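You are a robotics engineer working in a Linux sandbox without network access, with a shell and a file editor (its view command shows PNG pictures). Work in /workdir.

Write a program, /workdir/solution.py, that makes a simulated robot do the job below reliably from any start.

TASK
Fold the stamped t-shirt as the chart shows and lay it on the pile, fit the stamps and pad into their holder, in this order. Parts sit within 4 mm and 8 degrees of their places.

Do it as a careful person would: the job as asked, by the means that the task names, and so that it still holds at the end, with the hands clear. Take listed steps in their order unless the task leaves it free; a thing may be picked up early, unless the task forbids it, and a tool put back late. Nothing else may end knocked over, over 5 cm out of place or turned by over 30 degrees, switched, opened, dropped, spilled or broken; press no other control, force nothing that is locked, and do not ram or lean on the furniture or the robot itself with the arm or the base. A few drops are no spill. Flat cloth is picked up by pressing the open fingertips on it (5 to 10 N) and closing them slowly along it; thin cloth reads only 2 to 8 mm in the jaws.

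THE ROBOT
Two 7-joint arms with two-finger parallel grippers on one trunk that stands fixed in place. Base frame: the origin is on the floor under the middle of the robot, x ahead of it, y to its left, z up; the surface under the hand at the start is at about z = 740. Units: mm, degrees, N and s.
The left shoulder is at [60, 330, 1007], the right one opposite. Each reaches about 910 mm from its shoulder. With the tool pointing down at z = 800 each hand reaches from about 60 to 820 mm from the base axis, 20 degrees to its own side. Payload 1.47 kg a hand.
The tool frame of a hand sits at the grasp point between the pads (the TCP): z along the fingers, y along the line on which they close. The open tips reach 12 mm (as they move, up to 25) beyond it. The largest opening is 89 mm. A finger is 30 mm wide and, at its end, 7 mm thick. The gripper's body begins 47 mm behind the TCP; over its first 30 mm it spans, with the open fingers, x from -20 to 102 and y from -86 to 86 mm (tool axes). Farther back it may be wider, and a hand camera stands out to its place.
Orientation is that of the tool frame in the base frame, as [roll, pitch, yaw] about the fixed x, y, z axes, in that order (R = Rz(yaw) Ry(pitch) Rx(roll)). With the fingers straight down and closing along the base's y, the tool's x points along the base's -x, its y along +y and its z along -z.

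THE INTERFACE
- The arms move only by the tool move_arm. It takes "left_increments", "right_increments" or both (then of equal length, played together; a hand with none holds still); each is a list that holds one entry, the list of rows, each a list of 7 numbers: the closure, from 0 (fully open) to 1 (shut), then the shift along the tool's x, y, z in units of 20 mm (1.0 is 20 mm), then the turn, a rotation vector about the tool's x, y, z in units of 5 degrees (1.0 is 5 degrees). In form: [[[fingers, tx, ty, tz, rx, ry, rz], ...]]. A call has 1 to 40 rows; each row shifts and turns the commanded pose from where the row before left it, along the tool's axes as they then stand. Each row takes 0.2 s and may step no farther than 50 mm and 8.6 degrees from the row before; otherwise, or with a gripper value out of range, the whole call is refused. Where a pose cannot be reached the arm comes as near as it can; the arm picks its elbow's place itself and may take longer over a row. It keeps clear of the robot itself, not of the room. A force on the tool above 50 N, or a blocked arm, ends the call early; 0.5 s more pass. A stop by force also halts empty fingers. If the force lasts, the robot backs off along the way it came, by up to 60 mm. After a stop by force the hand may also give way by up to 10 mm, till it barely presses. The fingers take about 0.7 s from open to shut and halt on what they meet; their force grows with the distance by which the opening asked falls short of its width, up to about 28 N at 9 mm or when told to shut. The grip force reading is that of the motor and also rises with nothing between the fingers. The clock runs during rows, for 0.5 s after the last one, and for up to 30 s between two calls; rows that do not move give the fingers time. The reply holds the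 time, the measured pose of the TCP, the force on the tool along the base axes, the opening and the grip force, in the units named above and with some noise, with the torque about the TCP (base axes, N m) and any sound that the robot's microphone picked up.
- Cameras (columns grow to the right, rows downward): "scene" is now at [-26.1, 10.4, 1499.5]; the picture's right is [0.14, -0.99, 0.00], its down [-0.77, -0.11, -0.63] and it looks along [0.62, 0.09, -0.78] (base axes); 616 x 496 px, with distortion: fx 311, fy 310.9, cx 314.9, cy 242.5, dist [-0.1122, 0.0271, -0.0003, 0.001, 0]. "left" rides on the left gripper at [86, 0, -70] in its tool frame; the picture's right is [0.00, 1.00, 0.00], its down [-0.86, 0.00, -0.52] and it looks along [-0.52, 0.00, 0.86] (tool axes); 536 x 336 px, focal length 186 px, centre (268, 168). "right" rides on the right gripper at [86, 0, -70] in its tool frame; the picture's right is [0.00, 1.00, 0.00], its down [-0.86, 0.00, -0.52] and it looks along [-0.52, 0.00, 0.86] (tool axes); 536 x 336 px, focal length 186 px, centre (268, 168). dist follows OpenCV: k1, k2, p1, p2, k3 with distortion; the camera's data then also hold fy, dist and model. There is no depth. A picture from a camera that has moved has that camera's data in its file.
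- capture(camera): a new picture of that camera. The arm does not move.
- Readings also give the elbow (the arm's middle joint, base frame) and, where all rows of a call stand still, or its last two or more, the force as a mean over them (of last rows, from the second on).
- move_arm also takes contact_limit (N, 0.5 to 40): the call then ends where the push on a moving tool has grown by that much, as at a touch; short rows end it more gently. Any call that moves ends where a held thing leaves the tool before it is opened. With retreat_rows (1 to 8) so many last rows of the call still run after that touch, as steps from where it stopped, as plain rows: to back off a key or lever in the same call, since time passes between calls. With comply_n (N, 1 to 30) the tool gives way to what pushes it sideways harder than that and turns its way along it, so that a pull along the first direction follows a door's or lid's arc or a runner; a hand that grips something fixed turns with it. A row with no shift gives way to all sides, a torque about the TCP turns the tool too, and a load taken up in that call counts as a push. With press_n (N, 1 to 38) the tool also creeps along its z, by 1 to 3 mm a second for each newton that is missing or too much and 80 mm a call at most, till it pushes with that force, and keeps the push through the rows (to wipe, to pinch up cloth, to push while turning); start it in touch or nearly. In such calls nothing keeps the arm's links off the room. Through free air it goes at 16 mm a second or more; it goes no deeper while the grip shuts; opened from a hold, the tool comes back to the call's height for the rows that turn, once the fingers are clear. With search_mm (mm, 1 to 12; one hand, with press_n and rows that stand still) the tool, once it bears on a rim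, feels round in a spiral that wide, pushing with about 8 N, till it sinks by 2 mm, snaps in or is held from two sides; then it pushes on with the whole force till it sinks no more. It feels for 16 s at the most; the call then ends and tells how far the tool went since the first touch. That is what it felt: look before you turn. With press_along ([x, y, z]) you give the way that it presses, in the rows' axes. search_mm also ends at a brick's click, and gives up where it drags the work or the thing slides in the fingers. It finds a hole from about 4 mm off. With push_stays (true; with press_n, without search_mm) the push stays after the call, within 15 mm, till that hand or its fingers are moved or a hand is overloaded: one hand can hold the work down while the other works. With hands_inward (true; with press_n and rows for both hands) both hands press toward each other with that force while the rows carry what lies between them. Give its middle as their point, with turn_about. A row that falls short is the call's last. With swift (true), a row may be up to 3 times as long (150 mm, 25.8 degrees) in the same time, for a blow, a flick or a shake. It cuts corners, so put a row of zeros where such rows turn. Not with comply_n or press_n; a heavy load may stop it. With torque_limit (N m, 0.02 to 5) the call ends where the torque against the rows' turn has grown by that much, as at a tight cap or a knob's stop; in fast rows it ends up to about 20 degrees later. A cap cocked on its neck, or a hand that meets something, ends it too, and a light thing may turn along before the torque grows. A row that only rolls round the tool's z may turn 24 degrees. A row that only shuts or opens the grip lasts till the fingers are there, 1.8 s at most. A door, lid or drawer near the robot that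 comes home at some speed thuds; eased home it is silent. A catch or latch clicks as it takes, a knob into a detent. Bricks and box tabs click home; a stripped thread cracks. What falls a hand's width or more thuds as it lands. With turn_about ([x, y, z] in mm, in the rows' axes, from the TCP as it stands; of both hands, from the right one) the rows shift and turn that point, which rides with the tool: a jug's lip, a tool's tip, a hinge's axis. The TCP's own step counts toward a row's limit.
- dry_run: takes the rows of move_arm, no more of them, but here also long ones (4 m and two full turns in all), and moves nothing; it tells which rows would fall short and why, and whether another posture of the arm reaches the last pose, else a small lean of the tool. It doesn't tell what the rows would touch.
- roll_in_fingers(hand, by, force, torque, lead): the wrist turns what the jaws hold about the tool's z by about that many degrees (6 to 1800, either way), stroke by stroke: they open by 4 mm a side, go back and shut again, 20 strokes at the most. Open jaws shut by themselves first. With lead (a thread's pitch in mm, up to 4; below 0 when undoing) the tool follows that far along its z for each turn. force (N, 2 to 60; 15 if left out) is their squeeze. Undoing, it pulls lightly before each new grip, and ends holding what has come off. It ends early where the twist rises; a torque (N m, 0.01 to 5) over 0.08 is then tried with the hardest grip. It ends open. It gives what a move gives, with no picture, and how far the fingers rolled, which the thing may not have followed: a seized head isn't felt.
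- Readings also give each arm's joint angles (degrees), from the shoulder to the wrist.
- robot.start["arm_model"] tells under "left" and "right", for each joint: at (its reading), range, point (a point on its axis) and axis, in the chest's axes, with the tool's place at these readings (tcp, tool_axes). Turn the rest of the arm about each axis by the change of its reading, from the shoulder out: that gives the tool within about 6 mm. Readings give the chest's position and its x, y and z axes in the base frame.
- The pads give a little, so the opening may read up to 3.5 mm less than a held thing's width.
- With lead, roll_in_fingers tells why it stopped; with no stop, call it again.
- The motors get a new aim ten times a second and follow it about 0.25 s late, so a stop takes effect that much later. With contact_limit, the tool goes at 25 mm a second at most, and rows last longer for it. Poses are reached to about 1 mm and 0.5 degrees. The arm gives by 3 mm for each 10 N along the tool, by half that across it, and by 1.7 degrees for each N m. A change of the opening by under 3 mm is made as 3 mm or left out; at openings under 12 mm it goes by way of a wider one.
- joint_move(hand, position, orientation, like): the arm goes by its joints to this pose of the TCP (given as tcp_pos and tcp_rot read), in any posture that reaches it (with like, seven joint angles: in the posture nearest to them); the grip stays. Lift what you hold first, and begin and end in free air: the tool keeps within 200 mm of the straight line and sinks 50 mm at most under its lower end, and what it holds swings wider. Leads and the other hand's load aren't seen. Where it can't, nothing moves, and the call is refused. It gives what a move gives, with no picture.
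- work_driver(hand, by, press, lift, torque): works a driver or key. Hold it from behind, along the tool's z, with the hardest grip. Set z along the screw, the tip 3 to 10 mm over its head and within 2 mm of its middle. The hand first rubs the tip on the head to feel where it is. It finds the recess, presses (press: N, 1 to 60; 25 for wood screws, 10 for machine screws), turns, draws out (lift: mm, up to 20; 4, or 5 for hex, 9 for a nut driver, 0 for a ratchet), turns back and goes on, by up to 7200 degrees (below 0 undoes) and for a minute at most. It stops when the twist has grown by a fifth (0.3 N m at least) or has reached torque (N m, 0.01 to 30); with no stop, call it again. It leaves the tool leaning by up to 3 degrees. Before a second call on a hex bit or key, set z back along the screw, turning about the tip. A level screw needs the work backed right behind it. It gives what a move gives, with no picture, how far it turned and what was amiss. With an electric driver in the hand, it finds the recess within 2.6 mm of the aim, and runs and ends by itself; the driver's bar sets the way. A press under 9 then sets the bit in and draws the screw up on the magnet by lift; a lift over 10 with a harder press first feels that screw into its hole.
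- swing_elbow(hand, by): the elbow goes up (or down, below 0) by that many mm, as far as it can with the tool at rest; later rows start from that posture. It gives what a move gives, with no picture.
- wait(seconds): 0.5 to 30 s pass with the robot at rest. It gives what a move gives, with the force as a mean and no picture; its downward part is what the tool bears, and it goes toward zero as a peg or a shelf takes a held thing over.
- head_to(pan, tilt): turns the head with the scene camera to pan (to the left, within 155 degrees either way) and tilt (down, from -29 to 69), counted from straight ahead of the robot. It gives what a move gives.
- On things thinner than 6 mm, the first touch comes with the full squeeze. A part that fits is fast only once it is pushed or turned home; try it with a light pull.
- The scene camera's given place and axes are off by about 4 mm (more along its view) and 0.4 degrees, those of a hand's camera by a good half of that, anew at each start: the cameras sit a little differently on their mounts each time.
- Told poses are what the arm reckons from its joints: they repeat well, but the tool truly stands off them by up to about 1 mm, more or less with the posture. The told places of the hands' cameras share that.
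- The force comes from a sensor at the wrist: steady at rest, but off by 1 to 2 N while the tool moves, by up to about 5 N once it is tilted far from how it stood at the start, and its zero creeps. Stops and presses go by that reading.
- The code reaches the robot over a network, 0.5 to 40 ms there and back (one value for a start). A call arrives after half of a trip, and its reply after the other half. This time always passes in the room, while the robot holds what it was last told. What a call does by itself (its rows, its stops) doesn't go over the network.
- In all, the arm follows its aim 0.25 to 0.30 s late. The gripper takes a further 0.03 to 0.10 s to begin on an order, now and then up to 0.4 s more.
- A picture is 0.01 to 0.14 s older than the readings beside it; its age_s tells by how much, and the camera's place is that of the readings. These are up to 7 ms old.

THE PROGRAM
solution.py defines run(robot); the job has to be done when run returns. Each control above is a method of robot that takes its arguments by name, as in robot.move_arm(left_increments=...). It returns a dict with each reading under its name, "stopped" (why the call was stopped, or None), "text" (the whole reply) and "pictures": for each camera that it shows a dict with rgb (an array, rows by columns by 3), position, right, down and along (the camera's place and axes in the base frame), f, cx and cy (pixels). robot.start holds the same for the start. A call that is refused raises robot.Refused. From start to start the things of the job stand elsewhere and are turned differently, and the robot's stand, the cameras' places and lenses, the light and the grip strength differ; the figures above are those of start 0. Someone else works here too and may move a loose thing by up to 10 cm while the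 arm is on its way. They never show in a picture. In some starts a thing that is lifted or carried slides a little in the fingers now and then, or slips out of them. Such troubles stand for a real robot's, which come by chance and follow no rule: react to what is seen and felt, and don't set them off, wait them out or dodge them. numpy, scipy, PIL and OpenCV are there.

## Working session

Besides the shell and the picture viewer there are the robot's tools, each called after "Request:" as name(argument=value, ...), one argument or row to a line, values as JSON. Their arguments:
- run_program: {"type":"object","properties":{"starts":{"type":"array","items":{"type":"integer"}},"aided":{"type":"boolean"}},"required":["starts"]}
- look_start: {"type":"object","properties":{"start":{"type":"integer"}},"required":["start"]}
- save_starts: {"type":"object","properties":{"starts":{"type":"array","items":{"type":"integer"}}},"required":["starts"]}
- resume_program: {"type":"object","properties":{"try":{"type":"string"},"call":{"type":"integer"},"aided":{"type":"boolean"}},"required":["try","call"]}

Start 0 reads:
t: 0.0
left_tcp_pos: [462.0, 266.9, 1021.7]
left_tcp_rot: [180.0, -0.1, -179.9]
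left_contact_force: [0.0, 0.0, 0.0]
left_wrist_torque: [0.0, 0.0, 0.0]
left_opening: 88.7
left_grasp_force: 0.1
left_joint angles: [34.6, -14.9, -23.0, 122.1, -6.1, 71.9, -165.8]
left_elbow: [47.8, 363.0, 1303.1]
right_tcp_pos: [386.7, -58.1, 1099.4]
right_tcp_rot: [180.0, 0.0, 180.0]
right_contact_force: [0.0, 0.0, 0.0]
right_wrist_torque: [0.0, 0.0, 0.0]
right_opening: 88.7
right_grasp_force: 0.1
right_joint angles: [36.4, -10.1, 3.0, 106.0, 0.5, 84.1, -140.7]
right_elbow: [59.0, -328.0, 1304.9]
chest position: [0.0, 0.0, 1007.0]
chest axes: [[1.0, 0.0, 0.0], [0.0, 1.0, 0.0], [0.0, 0.0, 1.0]]
head pan, tilt: [7.8, 51.2]
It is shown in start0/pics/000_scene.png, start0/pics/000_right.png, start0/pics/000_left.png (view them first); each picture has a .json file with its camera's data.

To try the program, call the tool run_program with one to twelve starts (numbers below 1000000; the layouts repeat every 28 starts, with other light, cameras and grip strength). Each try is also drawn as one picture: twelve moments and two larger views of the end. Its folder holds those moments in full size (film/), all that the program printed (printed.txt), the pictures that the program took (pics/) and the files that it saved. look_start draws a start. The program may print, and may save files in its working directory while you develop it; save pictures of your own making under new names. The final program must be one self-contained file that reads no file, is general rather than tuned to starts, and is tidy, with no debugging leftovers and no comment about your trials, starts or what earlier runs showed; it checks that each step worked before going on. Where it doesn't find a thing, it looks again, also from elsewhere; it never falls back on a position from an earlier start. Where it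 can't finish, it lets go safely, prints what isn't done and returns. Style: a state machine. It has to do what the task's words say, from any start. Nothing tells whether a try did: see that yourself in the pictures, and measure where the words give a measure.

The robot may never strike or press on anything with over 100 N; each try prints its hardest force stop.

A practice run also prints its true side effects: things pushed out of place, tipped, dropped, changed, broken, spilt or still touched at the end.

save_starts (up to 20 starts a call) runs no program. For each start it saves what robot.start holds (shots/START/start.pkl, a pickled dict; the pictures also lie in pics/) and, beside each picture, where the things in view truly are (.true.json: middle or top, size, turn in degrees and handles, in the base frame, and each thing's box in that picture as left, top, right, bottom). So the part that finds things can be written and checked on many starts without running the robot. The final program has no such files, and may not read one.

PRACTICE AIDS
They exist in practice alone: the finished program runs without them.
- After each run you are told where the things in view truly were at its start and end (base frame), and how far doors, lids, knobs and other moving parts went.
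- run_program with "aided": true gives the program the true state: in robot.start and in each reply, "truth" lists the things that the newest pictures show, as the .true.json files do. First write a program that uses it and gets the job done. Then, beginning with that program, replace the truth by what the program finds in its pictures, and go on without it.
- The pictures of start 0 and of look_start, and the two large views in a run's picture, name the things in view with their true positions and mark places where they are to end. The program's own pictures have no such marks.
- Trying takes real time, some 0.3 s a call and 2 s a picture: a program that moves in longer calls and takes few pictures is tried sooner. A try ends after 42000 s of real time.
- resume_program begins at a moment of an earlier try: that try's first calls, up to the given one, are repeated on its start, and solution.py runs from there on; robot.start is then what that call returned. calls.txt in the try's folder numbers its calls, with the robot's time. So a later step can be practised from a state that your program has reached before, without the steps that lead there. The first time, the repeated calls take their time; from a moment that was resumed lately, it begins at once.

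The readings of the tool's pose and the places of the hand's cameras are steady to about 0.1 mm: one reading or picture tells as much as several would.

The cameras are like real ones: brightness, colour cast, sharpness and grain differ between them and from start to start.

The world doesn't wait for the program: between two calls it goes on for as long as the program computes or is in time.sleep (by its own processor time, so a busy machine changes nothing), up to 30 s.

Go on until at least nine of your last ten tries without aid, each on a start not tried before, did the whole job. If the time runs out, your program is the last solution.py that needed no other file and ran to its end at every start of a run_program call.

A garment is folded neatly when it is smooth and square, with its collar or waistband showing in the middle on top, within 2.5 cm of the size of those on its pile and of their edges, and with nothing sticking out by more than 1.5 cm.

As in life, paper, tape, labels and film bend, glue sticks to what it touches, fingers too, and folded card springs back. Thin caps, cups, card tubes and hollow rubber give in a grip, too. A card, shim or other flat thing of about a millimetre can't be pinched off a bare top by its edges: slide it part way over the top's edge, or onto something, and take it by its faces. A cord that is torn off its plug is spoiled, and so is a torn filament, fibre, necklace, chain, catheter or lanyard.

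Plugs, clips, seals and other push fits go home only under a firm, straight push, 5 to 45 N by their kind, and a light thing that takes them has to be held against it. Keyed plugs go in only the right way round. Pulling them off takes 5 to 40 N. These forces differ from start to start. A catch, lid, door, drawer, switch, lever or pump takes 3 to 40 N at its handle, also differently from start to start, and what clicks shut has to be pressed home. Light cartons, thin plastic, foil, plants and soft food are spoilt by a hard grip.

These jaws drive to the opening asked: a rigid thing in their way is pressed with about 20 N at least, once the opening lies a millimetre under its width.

```bash
cd /workdir && ls -laR . | head -50 && cat start0/pics/*.json && nproc && python3 -c "import numpy, scipy, cv2, PIL; print(numpy.__version__, scipy.__version__, cv2.__version__, PIL.__version__)"; python3 --version
```

```text
.:
total 16
drwxr-xr-x  4 agent agent 4096 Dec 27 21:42 .
drwxr-xr-x 22 root  root  4096 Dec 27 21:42 ..
drwxr-xr-x  2 agent agent 4096 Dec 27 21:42 pics
drwxr-xr-x  3 agent agent 4096 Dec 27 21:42 start0

./pics:
total 8
drwxr-xr-x 2 agent agent 4096 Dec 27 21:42 .
drwxr-xr-x 4 agent agent 4096 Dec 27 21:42 ..

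./start0:
total 12
drwxr-xr-x 3 agent agent 4096 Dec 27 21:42 .
drwxr-xr-x 4 agent agent 4096 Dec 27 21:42 ..
drwxr-xr-x 2 agent agent 4096 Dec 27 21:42 pics

./start0/pics:
total 904
drwxr-xr-x 2 agent agent   4096 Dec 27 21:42 .
drwxr-xr-x 3 agent agent   4096 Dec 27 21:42 ..
-rw-r--r-- 1 agent agent    192 Jan  1  1970 000_left.json
-rw-r--r-- 1 agent agent 236493 Jan  1  1970 000_left.png
-rw-r--r-- 1 agent agent    192 Jan  1  1970 000_right.json
-rw-r--r-- 1 agent agent 248149 Jan  1  1970 000_right.png
-rw-r--r-- 1 agent agent    273 Jan  1  1970 000_scene.json
-rw-r--r-- 1 agent agent 414033 Jan  1  1970 000_scene.png
{"position": [377.1, 267.0, 1093.0], "right": [-0.001, 1.0, 0.0003], "down": [0.8565, 0.0008, 0.5162], "along": [0.5162, 0.0007, -0.8565], "f": 186.2, "cx": 268.0, "cy": 168.0, "age_s": 0.043}{"position": [301.1, -57.4, 1169.5], "right": [0.0002, 1.0, -0.0001], "down": [0.8563, -0.0, 0.5166], "along": [0.5166, -0.0001, -0.8563], "f": 186.2, "cx": 268.0, "cy": 168.0, "age_s": 0.014}{"position": [-26.1, 10.4, 1499.5], "right": [0.1358, -0.9907, 0.0], "down": [-0.7723, -0.1059, -0.6264], "along": [0.6206, 0.0851, -0.7795], "f": 311.0, "cx": 314.9, "cy": 242.5, "fy": 310.9, "dist": [-0.1122, 0.0271, -0.0003, 0.001, 0], "model": "radial", "age_s": 0.041}2
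2.3.5 1.16.1 4.12.0 12.3.0
Python 3.13.15
```

View /workdir/start0/pics/000_scene.png

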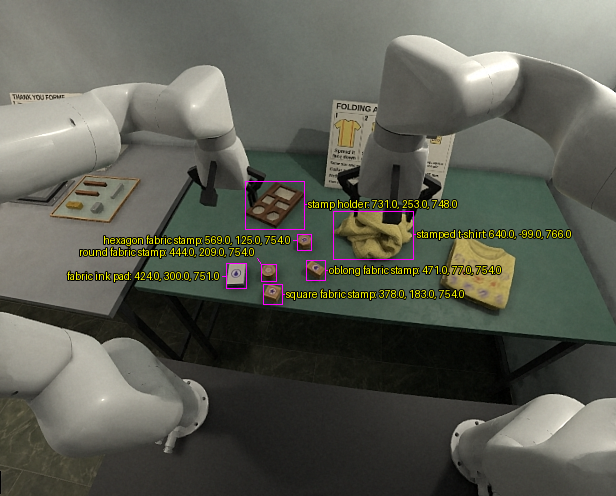

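View /workdir/start0/pics/000_right.png

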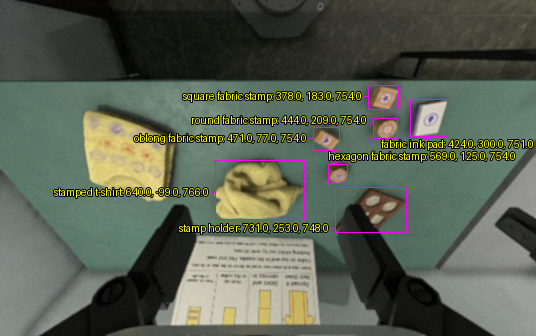

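View /workdir/start0/pics/000_left.png

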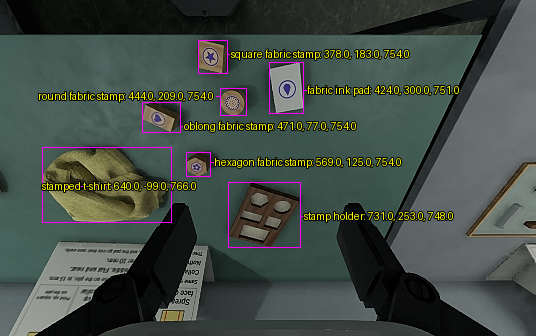

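Request:
save_starts(
  starts=[0,1,2,3,4,5,6,7,8,9,10,11,12,13],
)

```text
shots/0: start.pkl, pics/000_scene.true.json, pics/000_right.true.json, pics/000_left.true.json
shots/1: start.pkl, pics/000_scene.true.json, pics/000_right.true.json, pics/000_left.true.json
shots/2: start.pkl, pics/000_scene.true.json, pics/000_right.true.json, pics/000_left.true.json
shots/3: start.pkl, pics/000_scene.true.json, pics/000_right.true.json, pics/000_left.true.json
shots/4: start.pkl, pics/000_scene.true.json, pics/000_right.true.json, pics/000_left.true.json
shots/5: start.pkl, pics/000_scene.true.json, pics/000_right.true.json, pics/000_left.true.json
shots/6: start.pkl, pics/000_scene.true.json, pics/000_right.true.json, pics/000_left.true.json
shots/7: start.pkl, pics/000_scene.true.json, pics/000_right.true.json, pics/000_left.true.json
shots/8: start.pkl, pics/000_scene.true.json, pics/000_right.true.json, pics/000_left.true.json
shots/9: start.pkl, pics/000_scene.true.json, pics/000_right.true.json, pics/000_left.true.json
shots/10: start.pkl, pics/000_scene.true.json, pics/000_right.true.json, pics/000_left.true.json
shots/11: start.pkl, pics/000_scene.true.json, pics/000_right.true.json, pics/000_left.true.json
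shots/12: start.pkl, pics/000_scene.true.json, pics/000_right.true.json, pics/000_left.true.json
shots/13: start.pkl, pics/000_scene.true.json, pics/000_right.true.json, pics/000_left.true.json
```

Request:
look_start(
  start=1,
)

```text
t: 0.0
left_tcp_pos: [436.9, 152.5, 1069.3]
left_tcp_rot: [-180.0, 0.0, 180.0]
left_contact_force: [0.0, 0.0, 0.0]
left_wrist_torque: [0.0, 0.0, 0.0]
left_opening: 88.7
left_grasp_force: 0.1
left_joint angles: [40.1, -12.5, -13.2, 113.0, -2.9, 79.2, -152.2]
left_elbow: [57.1, 347.9, 1304.0]
right_tcp_pos: [552.7, -285.9, 996.3]
right_tcp_rot: [-179.9, -0.1, -179.9]
right_contact_force: [0.0, 0.0, 0.0]
right_wrist_torque: [0.0, 0.0, 0.0]
right_opening: 88.7
right_grasp_force: 0.1
right_joint angles: [-70.0, 25.8, 87.5, 106.3, -26.9, 74.3, -155.0]
right_elbow: [153.8, -433.9, 1270.0]
chest position: [-0.1, 0.2, 1007.2]
chest axes: [[1.0, 0.0004, 0.0], [-0.0004, 1.0, 0.0], [0.0, 0.0, 1.0]]
head pan, tilt: [-2.8, 48.0]
pictures: runs/002_start1/pics/000_scene.png, runs/002_start1/pics/000_right.png, runs/002_start1/pics/000_left.png
```

Request:
save_starts(
  starts=[14,15,16,17,18,19,20,21,22,23,24,25,26,27],
)

```text
shots/14: start.pkl, pics/000_scene.true.json, pics/000_right.true.json, pics/000_left.true.json
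shots/15: start.pkl, pics/000_scene.true.json, pics/000_right.true.json, pics/000_left.true.json
shots/16: start.pkl, pics/000_scene.true.json, pics/000_right.true.json, pics/000_left.true.json
shots/17: start.pkl, pics/000_scene.true.json, pics/000_right.true.json, pics/000_left.true.json
shots/18: start.pkl, pics/000_scene.true.json, pics/000_right.true.json, pics/000_left.true.json
shots/19: start.pkl, pics/000_scene.true.json, pics/000_right.true.json, pics/000_left.true.json
shots/20: start.pkl, pics/000_scene.true.json, pics/000_right.true.json, pics/000_left.true.json
shots/21: start.pkl, pics/000_scene.true.json, pics/000_right.true.json, pics/000_left.true.json
shots/22: start.pkl, pics/000_scene.true.json, pics/000_right.true.json, pics/000_left.true.json
shots/23: start.pkl, pics/000_scene.true.json, pics/000_right.true.json, pics/000_left.true.json
shots/24: start.pkl, pics/000_scene.true.json, pics/000_right.true.json, pics/000_left.true.json
shots/25: start.pkl, pics/000_scene.true.json, pics/000_right.true.json, pics/000_left.true.json
shots/26: start.pkl, pics/000_scene.true.json, pics/000_right.true.json, pics/000_left.true.json
shots/27: start.pkl, pics/000_scene.true.json, pics/000_right.true.json, pics/000_left.true.json
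```

View /workdir/runs/002_start1/pics/000_scene.png

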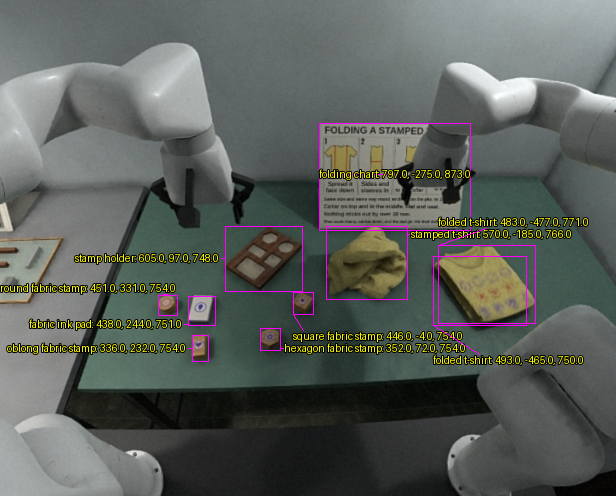

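```bash
cd /workdir && ls -R shots/0 runs && cat shots/0/pics/*.true.json && python3 -c "
import pickle
d=pickle.load(open('shots/0/start.pkl','rb'))
for k,v in d.items():
    if k=='pictures':
        for c,p in v.items(): print(c,{a:(b if a!='rgb' else b.shape) for a,b in p.items()})
    else: print(k,':',v)
"
```

```text
runs:
002_start1

runs/002_start1:
pics

runs/002_start1/pics:
000_left.json
000_left.png
000_right.json
000_right.png
000_scene.json
000_scene.png

shots/0:
pics
start.pkl

shots/0/pics:
000_left.json
000_left.png
000_left.true.json
000_right.json
000_right.png
000_right.true.json
000_scene.json
000_scene.png
000_scene.true.json
{"time_s": 0.0, "things": [{"name": "stamped t-shirt", "centre": [640.0, -99.0, 766.0], "corners": [[538.0, -41.0, 745.0], [562.0, -163.0, 771.0], [718.0, -209.0, 747.0], [696.0, 1.0, 748.0]], "top_z": 813.0, "own_corners": [[656.0, -109.0, 741.0], [634.0, -46.0, 741.0], [620.0, -6.0, 745.0], [689.0, -185.0, 741.0]], "lies_open": 0.24, "neck": [663.0, 13.0, 741.0], "box": [42, 147, 171, 222]}, {"name": "stamp holder", "centre": [731.0, 253.0, 748.0], "size": [180.0, 124.0, 17.0], "yaw": -22.0, "tilt": 0, "foot_top_z": [740.0, 757.0], "box": [228, 182, 300, 247]}, {"name": "round fabric stamp", "centre": [444.0, 209.0, 754.0], "size": [40.0, 40.0, 28.0], "yaw": 49.0, "tilt": 0, "foot_top_z": [740.0, 768.0], "box": [220, 88, 246, 115]}, {"name": "square fabric stamp", "centre": [378.0, 183.0, 754.0], "size": [37.0, 37.0, 28.0], "yaw": -101.0, "tilt": 0, "foot_top_z": [740.0, 768.0], "box": [198, 40, 227, 73]}, {"name": "hexagon fabric stamp", "centre": [569.0, 125.0, 754.0], "size": [39.0, 45.0, 28.0], "yaw": 145.0, "tilt": 0, "foot_top_z": [740.0, 768.0], "box": [186, 152, 210, 176]}, {"name": "oblong fabric stamp", "centre":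 [471.0, 77.0, 754.0], "size": [28.0, 50.0, 28.0], "yaw": 151.0, "tilt": 0, "foot_top_z": [740.0, 768.0], "box": [142, 102, 180, 132]}, {"name": "fabric ink pad", "centre": [424.0, 300.0, 751.0], "size": [48.0, 70.0, 22.0], "yaw": -80.0, "tilt": 0, "foot_top_z": [740.0, 762.0], "box": [269, 62, 303, 113]}]}{"time_s": 0.0, "things": [{"name": "stamped t-shirt", "centre": [640.0, -99.0, 766.0], "corners": [[538.0, -41.0, 745.0], [562.0, -163.0, 771.0], [718.0, -209.0, 747.0], [696.0, 1.0, 748.0]], "top_z": 813.0, "own_corners": [[656.0, -109.0, 741.0], [634.0, -46.0, 741.0], [620.0, -6.0, 745.0], [689.0, -185.0, 741.0]], "lies_open": 0.24, "neck": [663.0, 13.0, 741.0], "box": [215, 160, 304, 219]}, {"name": "stamp holder", "centre": [731.0, 253.0, 748.0], "size": [180.0, 124.0, 17.0], "yaw": -22.0, "tilt": 0, "foot_top_z": [740.0, 757.0], "box": [335, 187, 406, 232]}, {"name": "round fabric stamp", "centre": [444.0, 209.0, 754.0], "size": [40.0, 40.0, 28.0], "yaw": 49.0, "tilt": 0, "foot_top_z": [740.0, 768.0], "box": [373, 118, 397, 138]}, {"name": "square fabric stamp", "centre": [378.0, 183.0, 754.0], "size": [37.0, 37.0, 28.0], "yaw": -101.0, "tilt": 0, "foot_top_z": [740.0, 768.0], "box": [368, 85, 398, 109]}, {"name": "hexagon fabric stamp", "centre": [569.0, 125.0, 754.0], "size": [39.0, 45.0, 28.0], "yaw": 145.0, "tilt": 0, "foot_top_z": [740.0, 768.0], "box": [328, 164, 347, 183]}, {"name": "oblong fabric stamp", "centre": [471.0, 77.0, 754.0], "size": [28.0, 50.0, 28.0], "yaw": 151.0, "tilt": 0, "foot_top_z": [740.0, 768.0], "box": [313, 127, 339, 150]}, {"name": "fabric ink pad", "centre": [424.0, 300.0, 751.0], "size": [48.0, 70.0, 22.0], "yaw": -80.0, "tilt": 0, "foot_top_z": [740.0, 762.0], "box": [410, 99, 447, 136]}]}{"time_s": 0.0, "things": [{"name": "stamped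 t-shirt", "centre": [640.0, -99.0, 766.0], "corners": [[538.0, -41.0, 745.0], [562.0, -163.0, 771.0], [718.0, -209.0, 747.0], [696.0, 1.0, 748.0]], "top_z": 813.0, "own_corners": [[656.0, -109.0, 741.0], [634.0, -46.0, 741.0], [620.0, -6.0, 745.0], [689.0, -185.0, 741.0]], "lies_open": 0.24, "neck": [663.0, 13.0, 741.0], "box": [333, 211, 413, 259]}, {"name": "stamp holder", "centre": [731.0, 253.0, 748.0], "size": [180.0, 124.0, 17.0], "yaw": -22.0, "tilt": 0, "foot_top_z": [740.0, 757.0], "box": [245, 181, 304, 229]}, {"name": "round fabric stamp", "centre": [444.0, 209.0, 754.0], "size": [40.0, 40.0, 28.0], "yaw": 49.0, "tilt": 0, "foot_top_z": [740.0, 768.0], "box": [261, 264, 276, 281]}, {"name": "square fabric stamp", "centre": [378.0, 183.0, 754.0], "size": [37.0, 37.0, 28.0], "yaw": -101.0, "tilt": 0, "foot_top_z": [740.0, 768.0], "box": [263, 284, 282, 304]}, {"name": "hexagon fabric stamp", "centre": [569.0, 125.0, 754.0], "size": [39.0, 45.0, 28.0], "yaw": 145.0, "tilt": 0, "foot_top_z": [740.0, 768.0], "box": [297, 234, 311, 250]}, {"name": "oblong fabric stamp", "centre": [471.0, 77.0, 754.0], "size": [28.0, 50.0, 28.0], "yaw": 151.0, "tilt": 0, "foot_top_z": [740.0, 768.0], "box": [306, 260, 325, 280]}, {"name": "fabric ink pad", "centre": [424.0, 300.0, 751.0], "size": [48.0, 70.0, 22.0], "yaw": -80.0, "tilt": 0, "foot_top_z": [740.0, 762.0], "box": [226, 263, 246, 288]}]}stopped : None
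text : t: 0.0
left_tcp_pos: [462.0, 266.9, 1021.7]
left_tcp_rot: [180.0, -0.1, -179.9]
left_contact_force: [0.0, 0.0, 0.0]
left_wrist_torque: [0.0, 0.0, 0.0]
left_opening: 88.7
left_grasp_force: 0.1
left_joint angles: [34.6, -14.9, -23.0, 122.1, -6.1, 71.9, -165.8]
left_elbow: [47.8, 363.0, 1303.1]
right_tcp_pos: [386.7, -58.1, 1099.4]
right_tcp_rot: [180.0, 0.0, 180.0]
right_contact_force: [0.0, 0.0, 0.0]
right_wrist_torque: [0.0, 0.0, 0.0]
right_opening: 88.7
right_grasp_force: 0.1
right_joint angles: [36.4, -10.1, 3.0, 106.0, 0.5, 84.1, -140.7]
right_elbow: [59.0, -328.0, 1304.9]
chest position: [0.0, 0.0, 1007.0]
chest axes: [[1.0, 0.0, 0.0], [0.0, 1.0, 0.0], [0.0, 0.0, 1.0]]
head pan, tilt: [7.8, 51.2]
t : 0.0
left_tcp_pos : [462.0, 266.9, 1021.7]
left_tcp_rot : [180.0, -0.1, -179.9]
left_contact_force : [0.0, 0.0, 0.0]
left_wrist_torque : [0.0, 0.0, 0.0]
left_opening : 88.7
left_grasp_force : 0.1
left_joint angles : [34.6, -14.9, -23.0, 122.1, -6.1, 71.9, -165.8]
left_elbow : [47.8, 363.0, 1303.1]
right_tcp_pos : [386.7, -58.1, 1099.4]
right_tcp_rot : [180.0, 0.0, 180.0]
right_contact_force : [0.0, 0.0, 0.0]
right_wrist_torque : [0.0, 0.0, 0.0]
right_opening : 88.7
right_grasp_force : 0.1
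right_joint angles : [36.4, -10.1, 3.0, 106.0, 0.5, 84.1, -140.7]
right_elbow : [59.0, -328.0, 1304.9]
chest position : [0.0, 0.0, 1007.0]
chest axes : [[1.0, 0.0, 0.0], [0.0, 1.0, 0.0], [0.0, 0.0, 1.0]]
head pan, tilt : [7.8, 51.2]
scene {'position': array([ -26.1,   10.4, 1499.5]), 'right': array([ 0.1358, -0.9907,  0.    ]), 'down': array([-0.7723, -0.1059, -0.6264]), 'along': array([ 0.6206,  0.0851, -0.7795]), 'f': 311.0, 'cx': 314.9, 'cy': 242.5, 'fy': 310.9, 'dist': array([-0.1122,  0.0271, -0.0003,  0.001 ,  0.    ]), 'model': 'radial', 'age_s': 0.041, 'rgb': (496, 616, 3)}
right {'position': array([ 301.1,  -57.4, 1169.5]), 'right': array([ 2.e-04,  1.e+00, -1.e-04]), 'down': array([ 0.8563, -0.    ,  0.5166]), 'along': array([ 5.166e-01, -1.000e-04, -8.563e-01]), 'f': 186.2, 'cx': 268.0, 'cy': 168.0, 'age_s': 0.014, 'rgb': (336, 536, 3)}
left {'position': array([ 377.1,  267. , 1093. ]), 'right': array([-1.e-03,  1.e+00,  3.e-04]), 'down': array([8.565e-01, 8.000e-04, 5.162e-01]), 'along': array([ 5.162e-01,  7.000e-04, -8.565e-01]), 'f': 186.2, 'cx': 268.0, 'cy': 168.0, 'age_s': 0.043, 'rgb': (336, 536, 3)}
arm_model : {'left': {'at': [34.61, -14.93, -23.04, 122.1, -6.06, 71.86, -165.77], 'range': [[-175.0, 175.0], [-116.0, 118.0], [-175.0, 175.0], [-3.0, 181.0], [-175.0, 175.0], [-95.0, 178.0], [-175.0, 175.0]], 'point': [[60.0, 330.0, 0.0], [60.0, 330.0, 0.0], [-2.1, 372.9, 283.1], [47.9, 363.3, 295.6], [388.7, 285.7, 261.7], [388.7, 285.7, 261.7], [462.3, 267.0, 164.6]], 'axis': [[0.0, 0.0, -1.0], [0.568, 0.823, 0.0], [0.2121, -0.1464, -0.9662], [0.2114, 0.9722, -0.1009], [-0.921, 0.2327, 0.3125], [0.2448, 0.9696, -0.0006], [0.0013, 0.0002, 1.0]], 'slides': [False, False, False, False, False, False, False], 'tcp': [462.1, 267.0, 14.8], 'tool_axes': [[-1.0,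 -0.001, 0.0013], [-0.001, 1.0, -0.0002], [-0.0013, -0.0002, -1.0]]}, 'right': {'at': [36.37, -10.08, 3.02, 106.0, 0.52, 84.1, -140.69], 'range': [[-175.0, 175.0], [-116.0, 118.0], [-175.0, 175.0], [-3.0, 181.0], [-175.0, 175.0], [-95.0, 178.0], [-175.0, 175.0]], 'point': [[60.0, -330.0, 0.0], [60.0, -330.0, 0.0], [18.7, -360.4, 288.5], [58.6, -327.6, 297.7], [328.0, -106.2, 339.3], [328.0, -106.2, 339.3], [386.8, -58.1, 242.3]], 'axis': [[0.0, 0.0, 1.0], [-0.593, 0.8052, 0.0], [-0.141, -0.1038, 0.9846], [-0.634, 0.7733, -0.0092], [0.7698, 0.6299, -0.1033], [-0.6333, 0.7739, -0.0002], [-0.0003, -0.0004, -1.0]], 'slides': [False, False, False, False, False, False, False], 'tcp': [386.7, -58.2, 92.5], 'tool_axes': [[-1.0, 0.0003, 0.0003], [0.0003, 1.0, -0.0004], [-0.0003, -0.0004, -1.0]]}}
```

```bash
cd /workdir && mkdir -p tmp && cat > tmp/mont.py <<'E'
import pickle, numpy as np, cv2, json
for g in range(0,28,6):
    ims=[]
    for s in range(g,min(g+6,28)):
        d=pickle.load(open(f'shots/{s}/start.pkl','rb'))
        im=np.ascontiguousarray(d['pictures']['scene']['rgb'][:,:,::-1])
        cv2.putText(im,str(s),(10,30),0,1,(0,0,255),2)
        ims.append(im)
    while len(ims)<6: ims.append(ims[0]*0)
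    cv2.imwrite(f'tmp/m{g}.png',np.vstack([np.hstack(ims[:3]),np.hstack(ims[3:])]))
for s in range(28):
    T={}
    for c in ['scene','left','right']:
        for i,t in enumerate(json.load(open(f'shots/{s}/pics/000_{c}.true.json'))['things']):
            T[(t['name'],tuple(t.get('centre',[0])))]=t
    print('---',s)
    for k,t in T.items():
        if 'shirt' in k[0] : print('  ',k[0],t.get('centre'),t.get('size'),t.get('yaw'),t.get('top_z'),t.get('lies_open'))
        elif 'chart' in k[0] or 'holder' in k[0]: print('  ',k[0],t.get('centre'),t.get('size'),t.get('yaw'),t.get('tilt'))
E
python3 tmp/mont.py
```

```text
--- 0
   stamped t-shirt [640.0, -99.0, 766.0] None None 813.0 0.24
   stamp holder [731.0, 253.0, 748.0] [180.0, 124.0, 17.0] -22.0 0
--- 1
   stamped t-shirt [570.0, -185.0, 766.0] None None 813.0 0.24
   stamp holder [605.0, 97.0, 748.0] [180.0, 124.0, 17.0] 142.0 0
   folding chart [797.0, -275.0, 873.0] [420.0, 193.0, 265.0] -92.0 0
   folded t-shirt [483.0, -477.0, 771.0] [189.0, 229.0, 21.0] -75.0 None None
   folded t-shirt [493.0, -465.0, 750.0] [189.0, 229.0, 21.0] -77.0 None None
--- 2
   stamped t-shirt [570.0, -195.0, 766.0] None None 813.0 0.24
   stamp holder [655.0, 265.0, 748.0] [180.0, 124.0, 17.0] 138.0 0
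--- 3
   stamped t-shirt [629.0, -202.0, 766.0] None None 813.0 0.24
   stamp holder [706.0, 223.0, 748.0] [180.0, 124.0, 17.0] 90.0 0
--- 4
   stamped t-shirt [604.0, -591.0, 766.0] None None 813.0 0.24
   stamp holder [679.0, -209.0, 748.0] [180.0, 124.0, 17.0] 82.0 0
--- 5
   stamped t-shirt [583.0, -172.0, 766.0] None None 813.0 0.24
   stamp holder [525.0, 110.0, 748.0] [180.0, 124.0, 17.0] 151.0 0
--- 6
   stamped t-shirt [585.0, -134.0, 766.0] None None 813.0 0.24
   stamp holder [667.0, 105.0, 748.0] [180.0, 124.0, 17.0] 59.0 0
--- 7
   stamped t-shirt [654.0, -648.0, 766.0] None None 813.0 0.24
   stamp holder [720.0, -264.0, 748.0] [180.0, 124.0, 17.0] -63.0 0
--- 8
   stamped t-shirt [400.0, -165.0, 766.0] None None 813.0 0.24
   stamp holder [535.0, 186.0, 748.0] [180.0, 124.0, 17.0] -7.0 0
--- 9
   stamped t-shirt [598.0, -203.0, 766.0] None None 813.0 0.24
   stamp holder [700.0, 128.0, 748.0] [180.0, 124.0, 17.0] 4.0 0
--- 10
   stamped t-shirt [540.0, -232.0, 766.0] None None 813.0 0.24
   stamp holder [657.0, 71.0, 748.0] [180.0, 124.0, 17.0] 13.0 0
--- 11
   stamped t-shirt [631.0, -130.0, 766.0] None None 813.0 0.23
   stamp holder [733.0, 179.0, 748.0] [180.0, 124.0, 17.0] 99.0 0
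--- 12
   stamped t-shirt [551.0, -147.0, 766.0] None None 813.0 0.24
   stamp holder [623.0, 177.0, 748.0] [180.0, 124.0, 17.0] -177.0 0
--- 13
   stamped t-shirt [647.0, -322.0, 766.0] None None 813.0 0.24
   stamp holder [567.0, -50.0, 748.0] [180.0, 124.0, 17.0] 100.0 0
   folded t-shirt [610.0, -657.0, 771.0] [189.0, 229.0, 21.0] -75.0 None None
   folded t-shirt [620.0, -644.0, 750.0] [189.0, 229.0, 21.0] -78.0 None None
   folding chart [927.0, -319.0, 873.0] [420.0, 193.0, 265.0] -92.0 0
--- 14
   stamped t-shirt [572.0, -430.0, 766.0] None None 813.0 0.24
   stamp holder [695.0, 38.0, 748.0] [180.0, 124.0, 17.0] 121.0 0
   folded t-shirt [482.0, -619.0, 771.0] [189.0, 229.0, 21.0] -82.0 None None
   folded t-shirt [494.0, -609.0, 750.0] [189.0, 229.0, 21.0] -85.0 None None
   folding chart [840.0, -367.0, 873.0] [420.0, 193.0, 265.0] -101.0 0
--- 15
   stamped t-shirt [455.0, -224.0, 766.0] None None 813.0 0.24
   stamp holder [508.0, 53.0, 748.0] [180.0, 124.0, 17.0] -16.0 0
--- 16
   stamped t-shirt [474.0, -188.0, 766.0] None None 813.0 0.24
   stamp holder [651.0, 227.0, 748.0] [180.0, 124.0, 17.0] -176.0 0
   folding chart [793.0, -196.0, 873.0] [420.0, 193.0, 265.0] -88.0 0
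--- 17
   stamped t-shirt [549.0, -266.0, 766.0] None None 813.0 0.24
   stamp holder [714.0, 112.0, 748.0] [180.0, 124.0, 17.0] 96.0 0
--- 18
   stamped t-shirt [615.0, -123.0, 766.0] None None 813.0 0.24
   stamp holder [682.0, 264.0, 748.0] [180.0, 124.0, 17.0] -105.0 0
   folding chart [864.0, -94.0, 873.0] [420.0, 193.0, 265.0] -84.0 0
--- 19
   stamped t-shirt [535.0, -327.0, 766.0] None None 813.0 0.24
   stamp holder [628.0, 190.0, 748.0] [180.0, 124.0, 17.0] 143.0 0
--- 20
   stamped t-shirt [512.0, -183.0, 766.0] None None 813.0 0.24
   stamp holder [549.0, 150.0, 748.0] [180.0, 124.0, 17.0] 174.0 0
   folding chart [716.0, -263.0, 873.0] [420.0, 193.0, 265.0] -88.0 0
   folded t-shirt [380.0, -403.0, 771.0] [189.0, 229.0, 21.0] -63.0 None None
   folded t-shirt [387.0, -398.0, 750.0] [189.0, 229.0, 21.0] -66.0 None None
--- 21
   stamped t-shirt [479.0, -81.0, 766.0] None None 813.0 0.24
   stamp holder [540.0, 179.0, 748.0] [180.0, 124.0, 17.0] 40.0 0
--- 22
   stamped t-shirt [561.0, -195.0, 766.0] None None 813.0 0.24
   stamp holder [717.0, 33.0, 748.0] [180.0, 124.0, 17.0] 161.0 0
   folding chart [847.0, -360.0, 873.0] [420.0, 193.0, 265.0] -101.0 0
   folded t-shirt [502.0, -542.0, 771.0] [189.0, 229.0, 21.0] -80.0 None None
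   folded t-shirt [513.0, -531.0, 750.0] [189.0, 229.0, 21.0] -83.0 None None
--- 23
   stamped t-shirt [532.0, -147.0, 766.0] None None 813.0 0.24
   stamp holder [653.0, 149.0, 748.0] [180.0, 124.0, 17.0] -84.0 0
--- 24
   stamped t-shirt [529.0, -539.0, 766.0] None None 813.0 0.24
   stamp holder [687.0, -180.0, 748.0] [180.0, 124.0, 17.0] 31.0 0
--- 25
   stamped t-shirt [615.0, -352.0, 766.0] None None 813.0 0.24
   stamp holder [672.0, -122.0, 748.0] [180.0, 124.0, 17.0] 125.0 0
   folded t-shirt [540.0, -644.0, 771.0] [189.0, 229.0, 21.0] -89.0 None None
   folded t-shirt [550.0, -640.0, 750.0] [189.0, 229.0, 21.0] -91.0 None None
--- 26
   stamped t-shirt [537.0, -199.0, 766.0] None None 813.0 0.24
   stamp holder [662.0, 246.0, 748.0] [180.0, 124.0, 17.0] -162.0 0
--- 27
   stamped t-shirt [648.0, -466.0, 766.0] None None 813.0 0.24
   stamp holder [705.0, -66.0, 748.0] [180.0, 124.0, 17.0] 121.0 0
```

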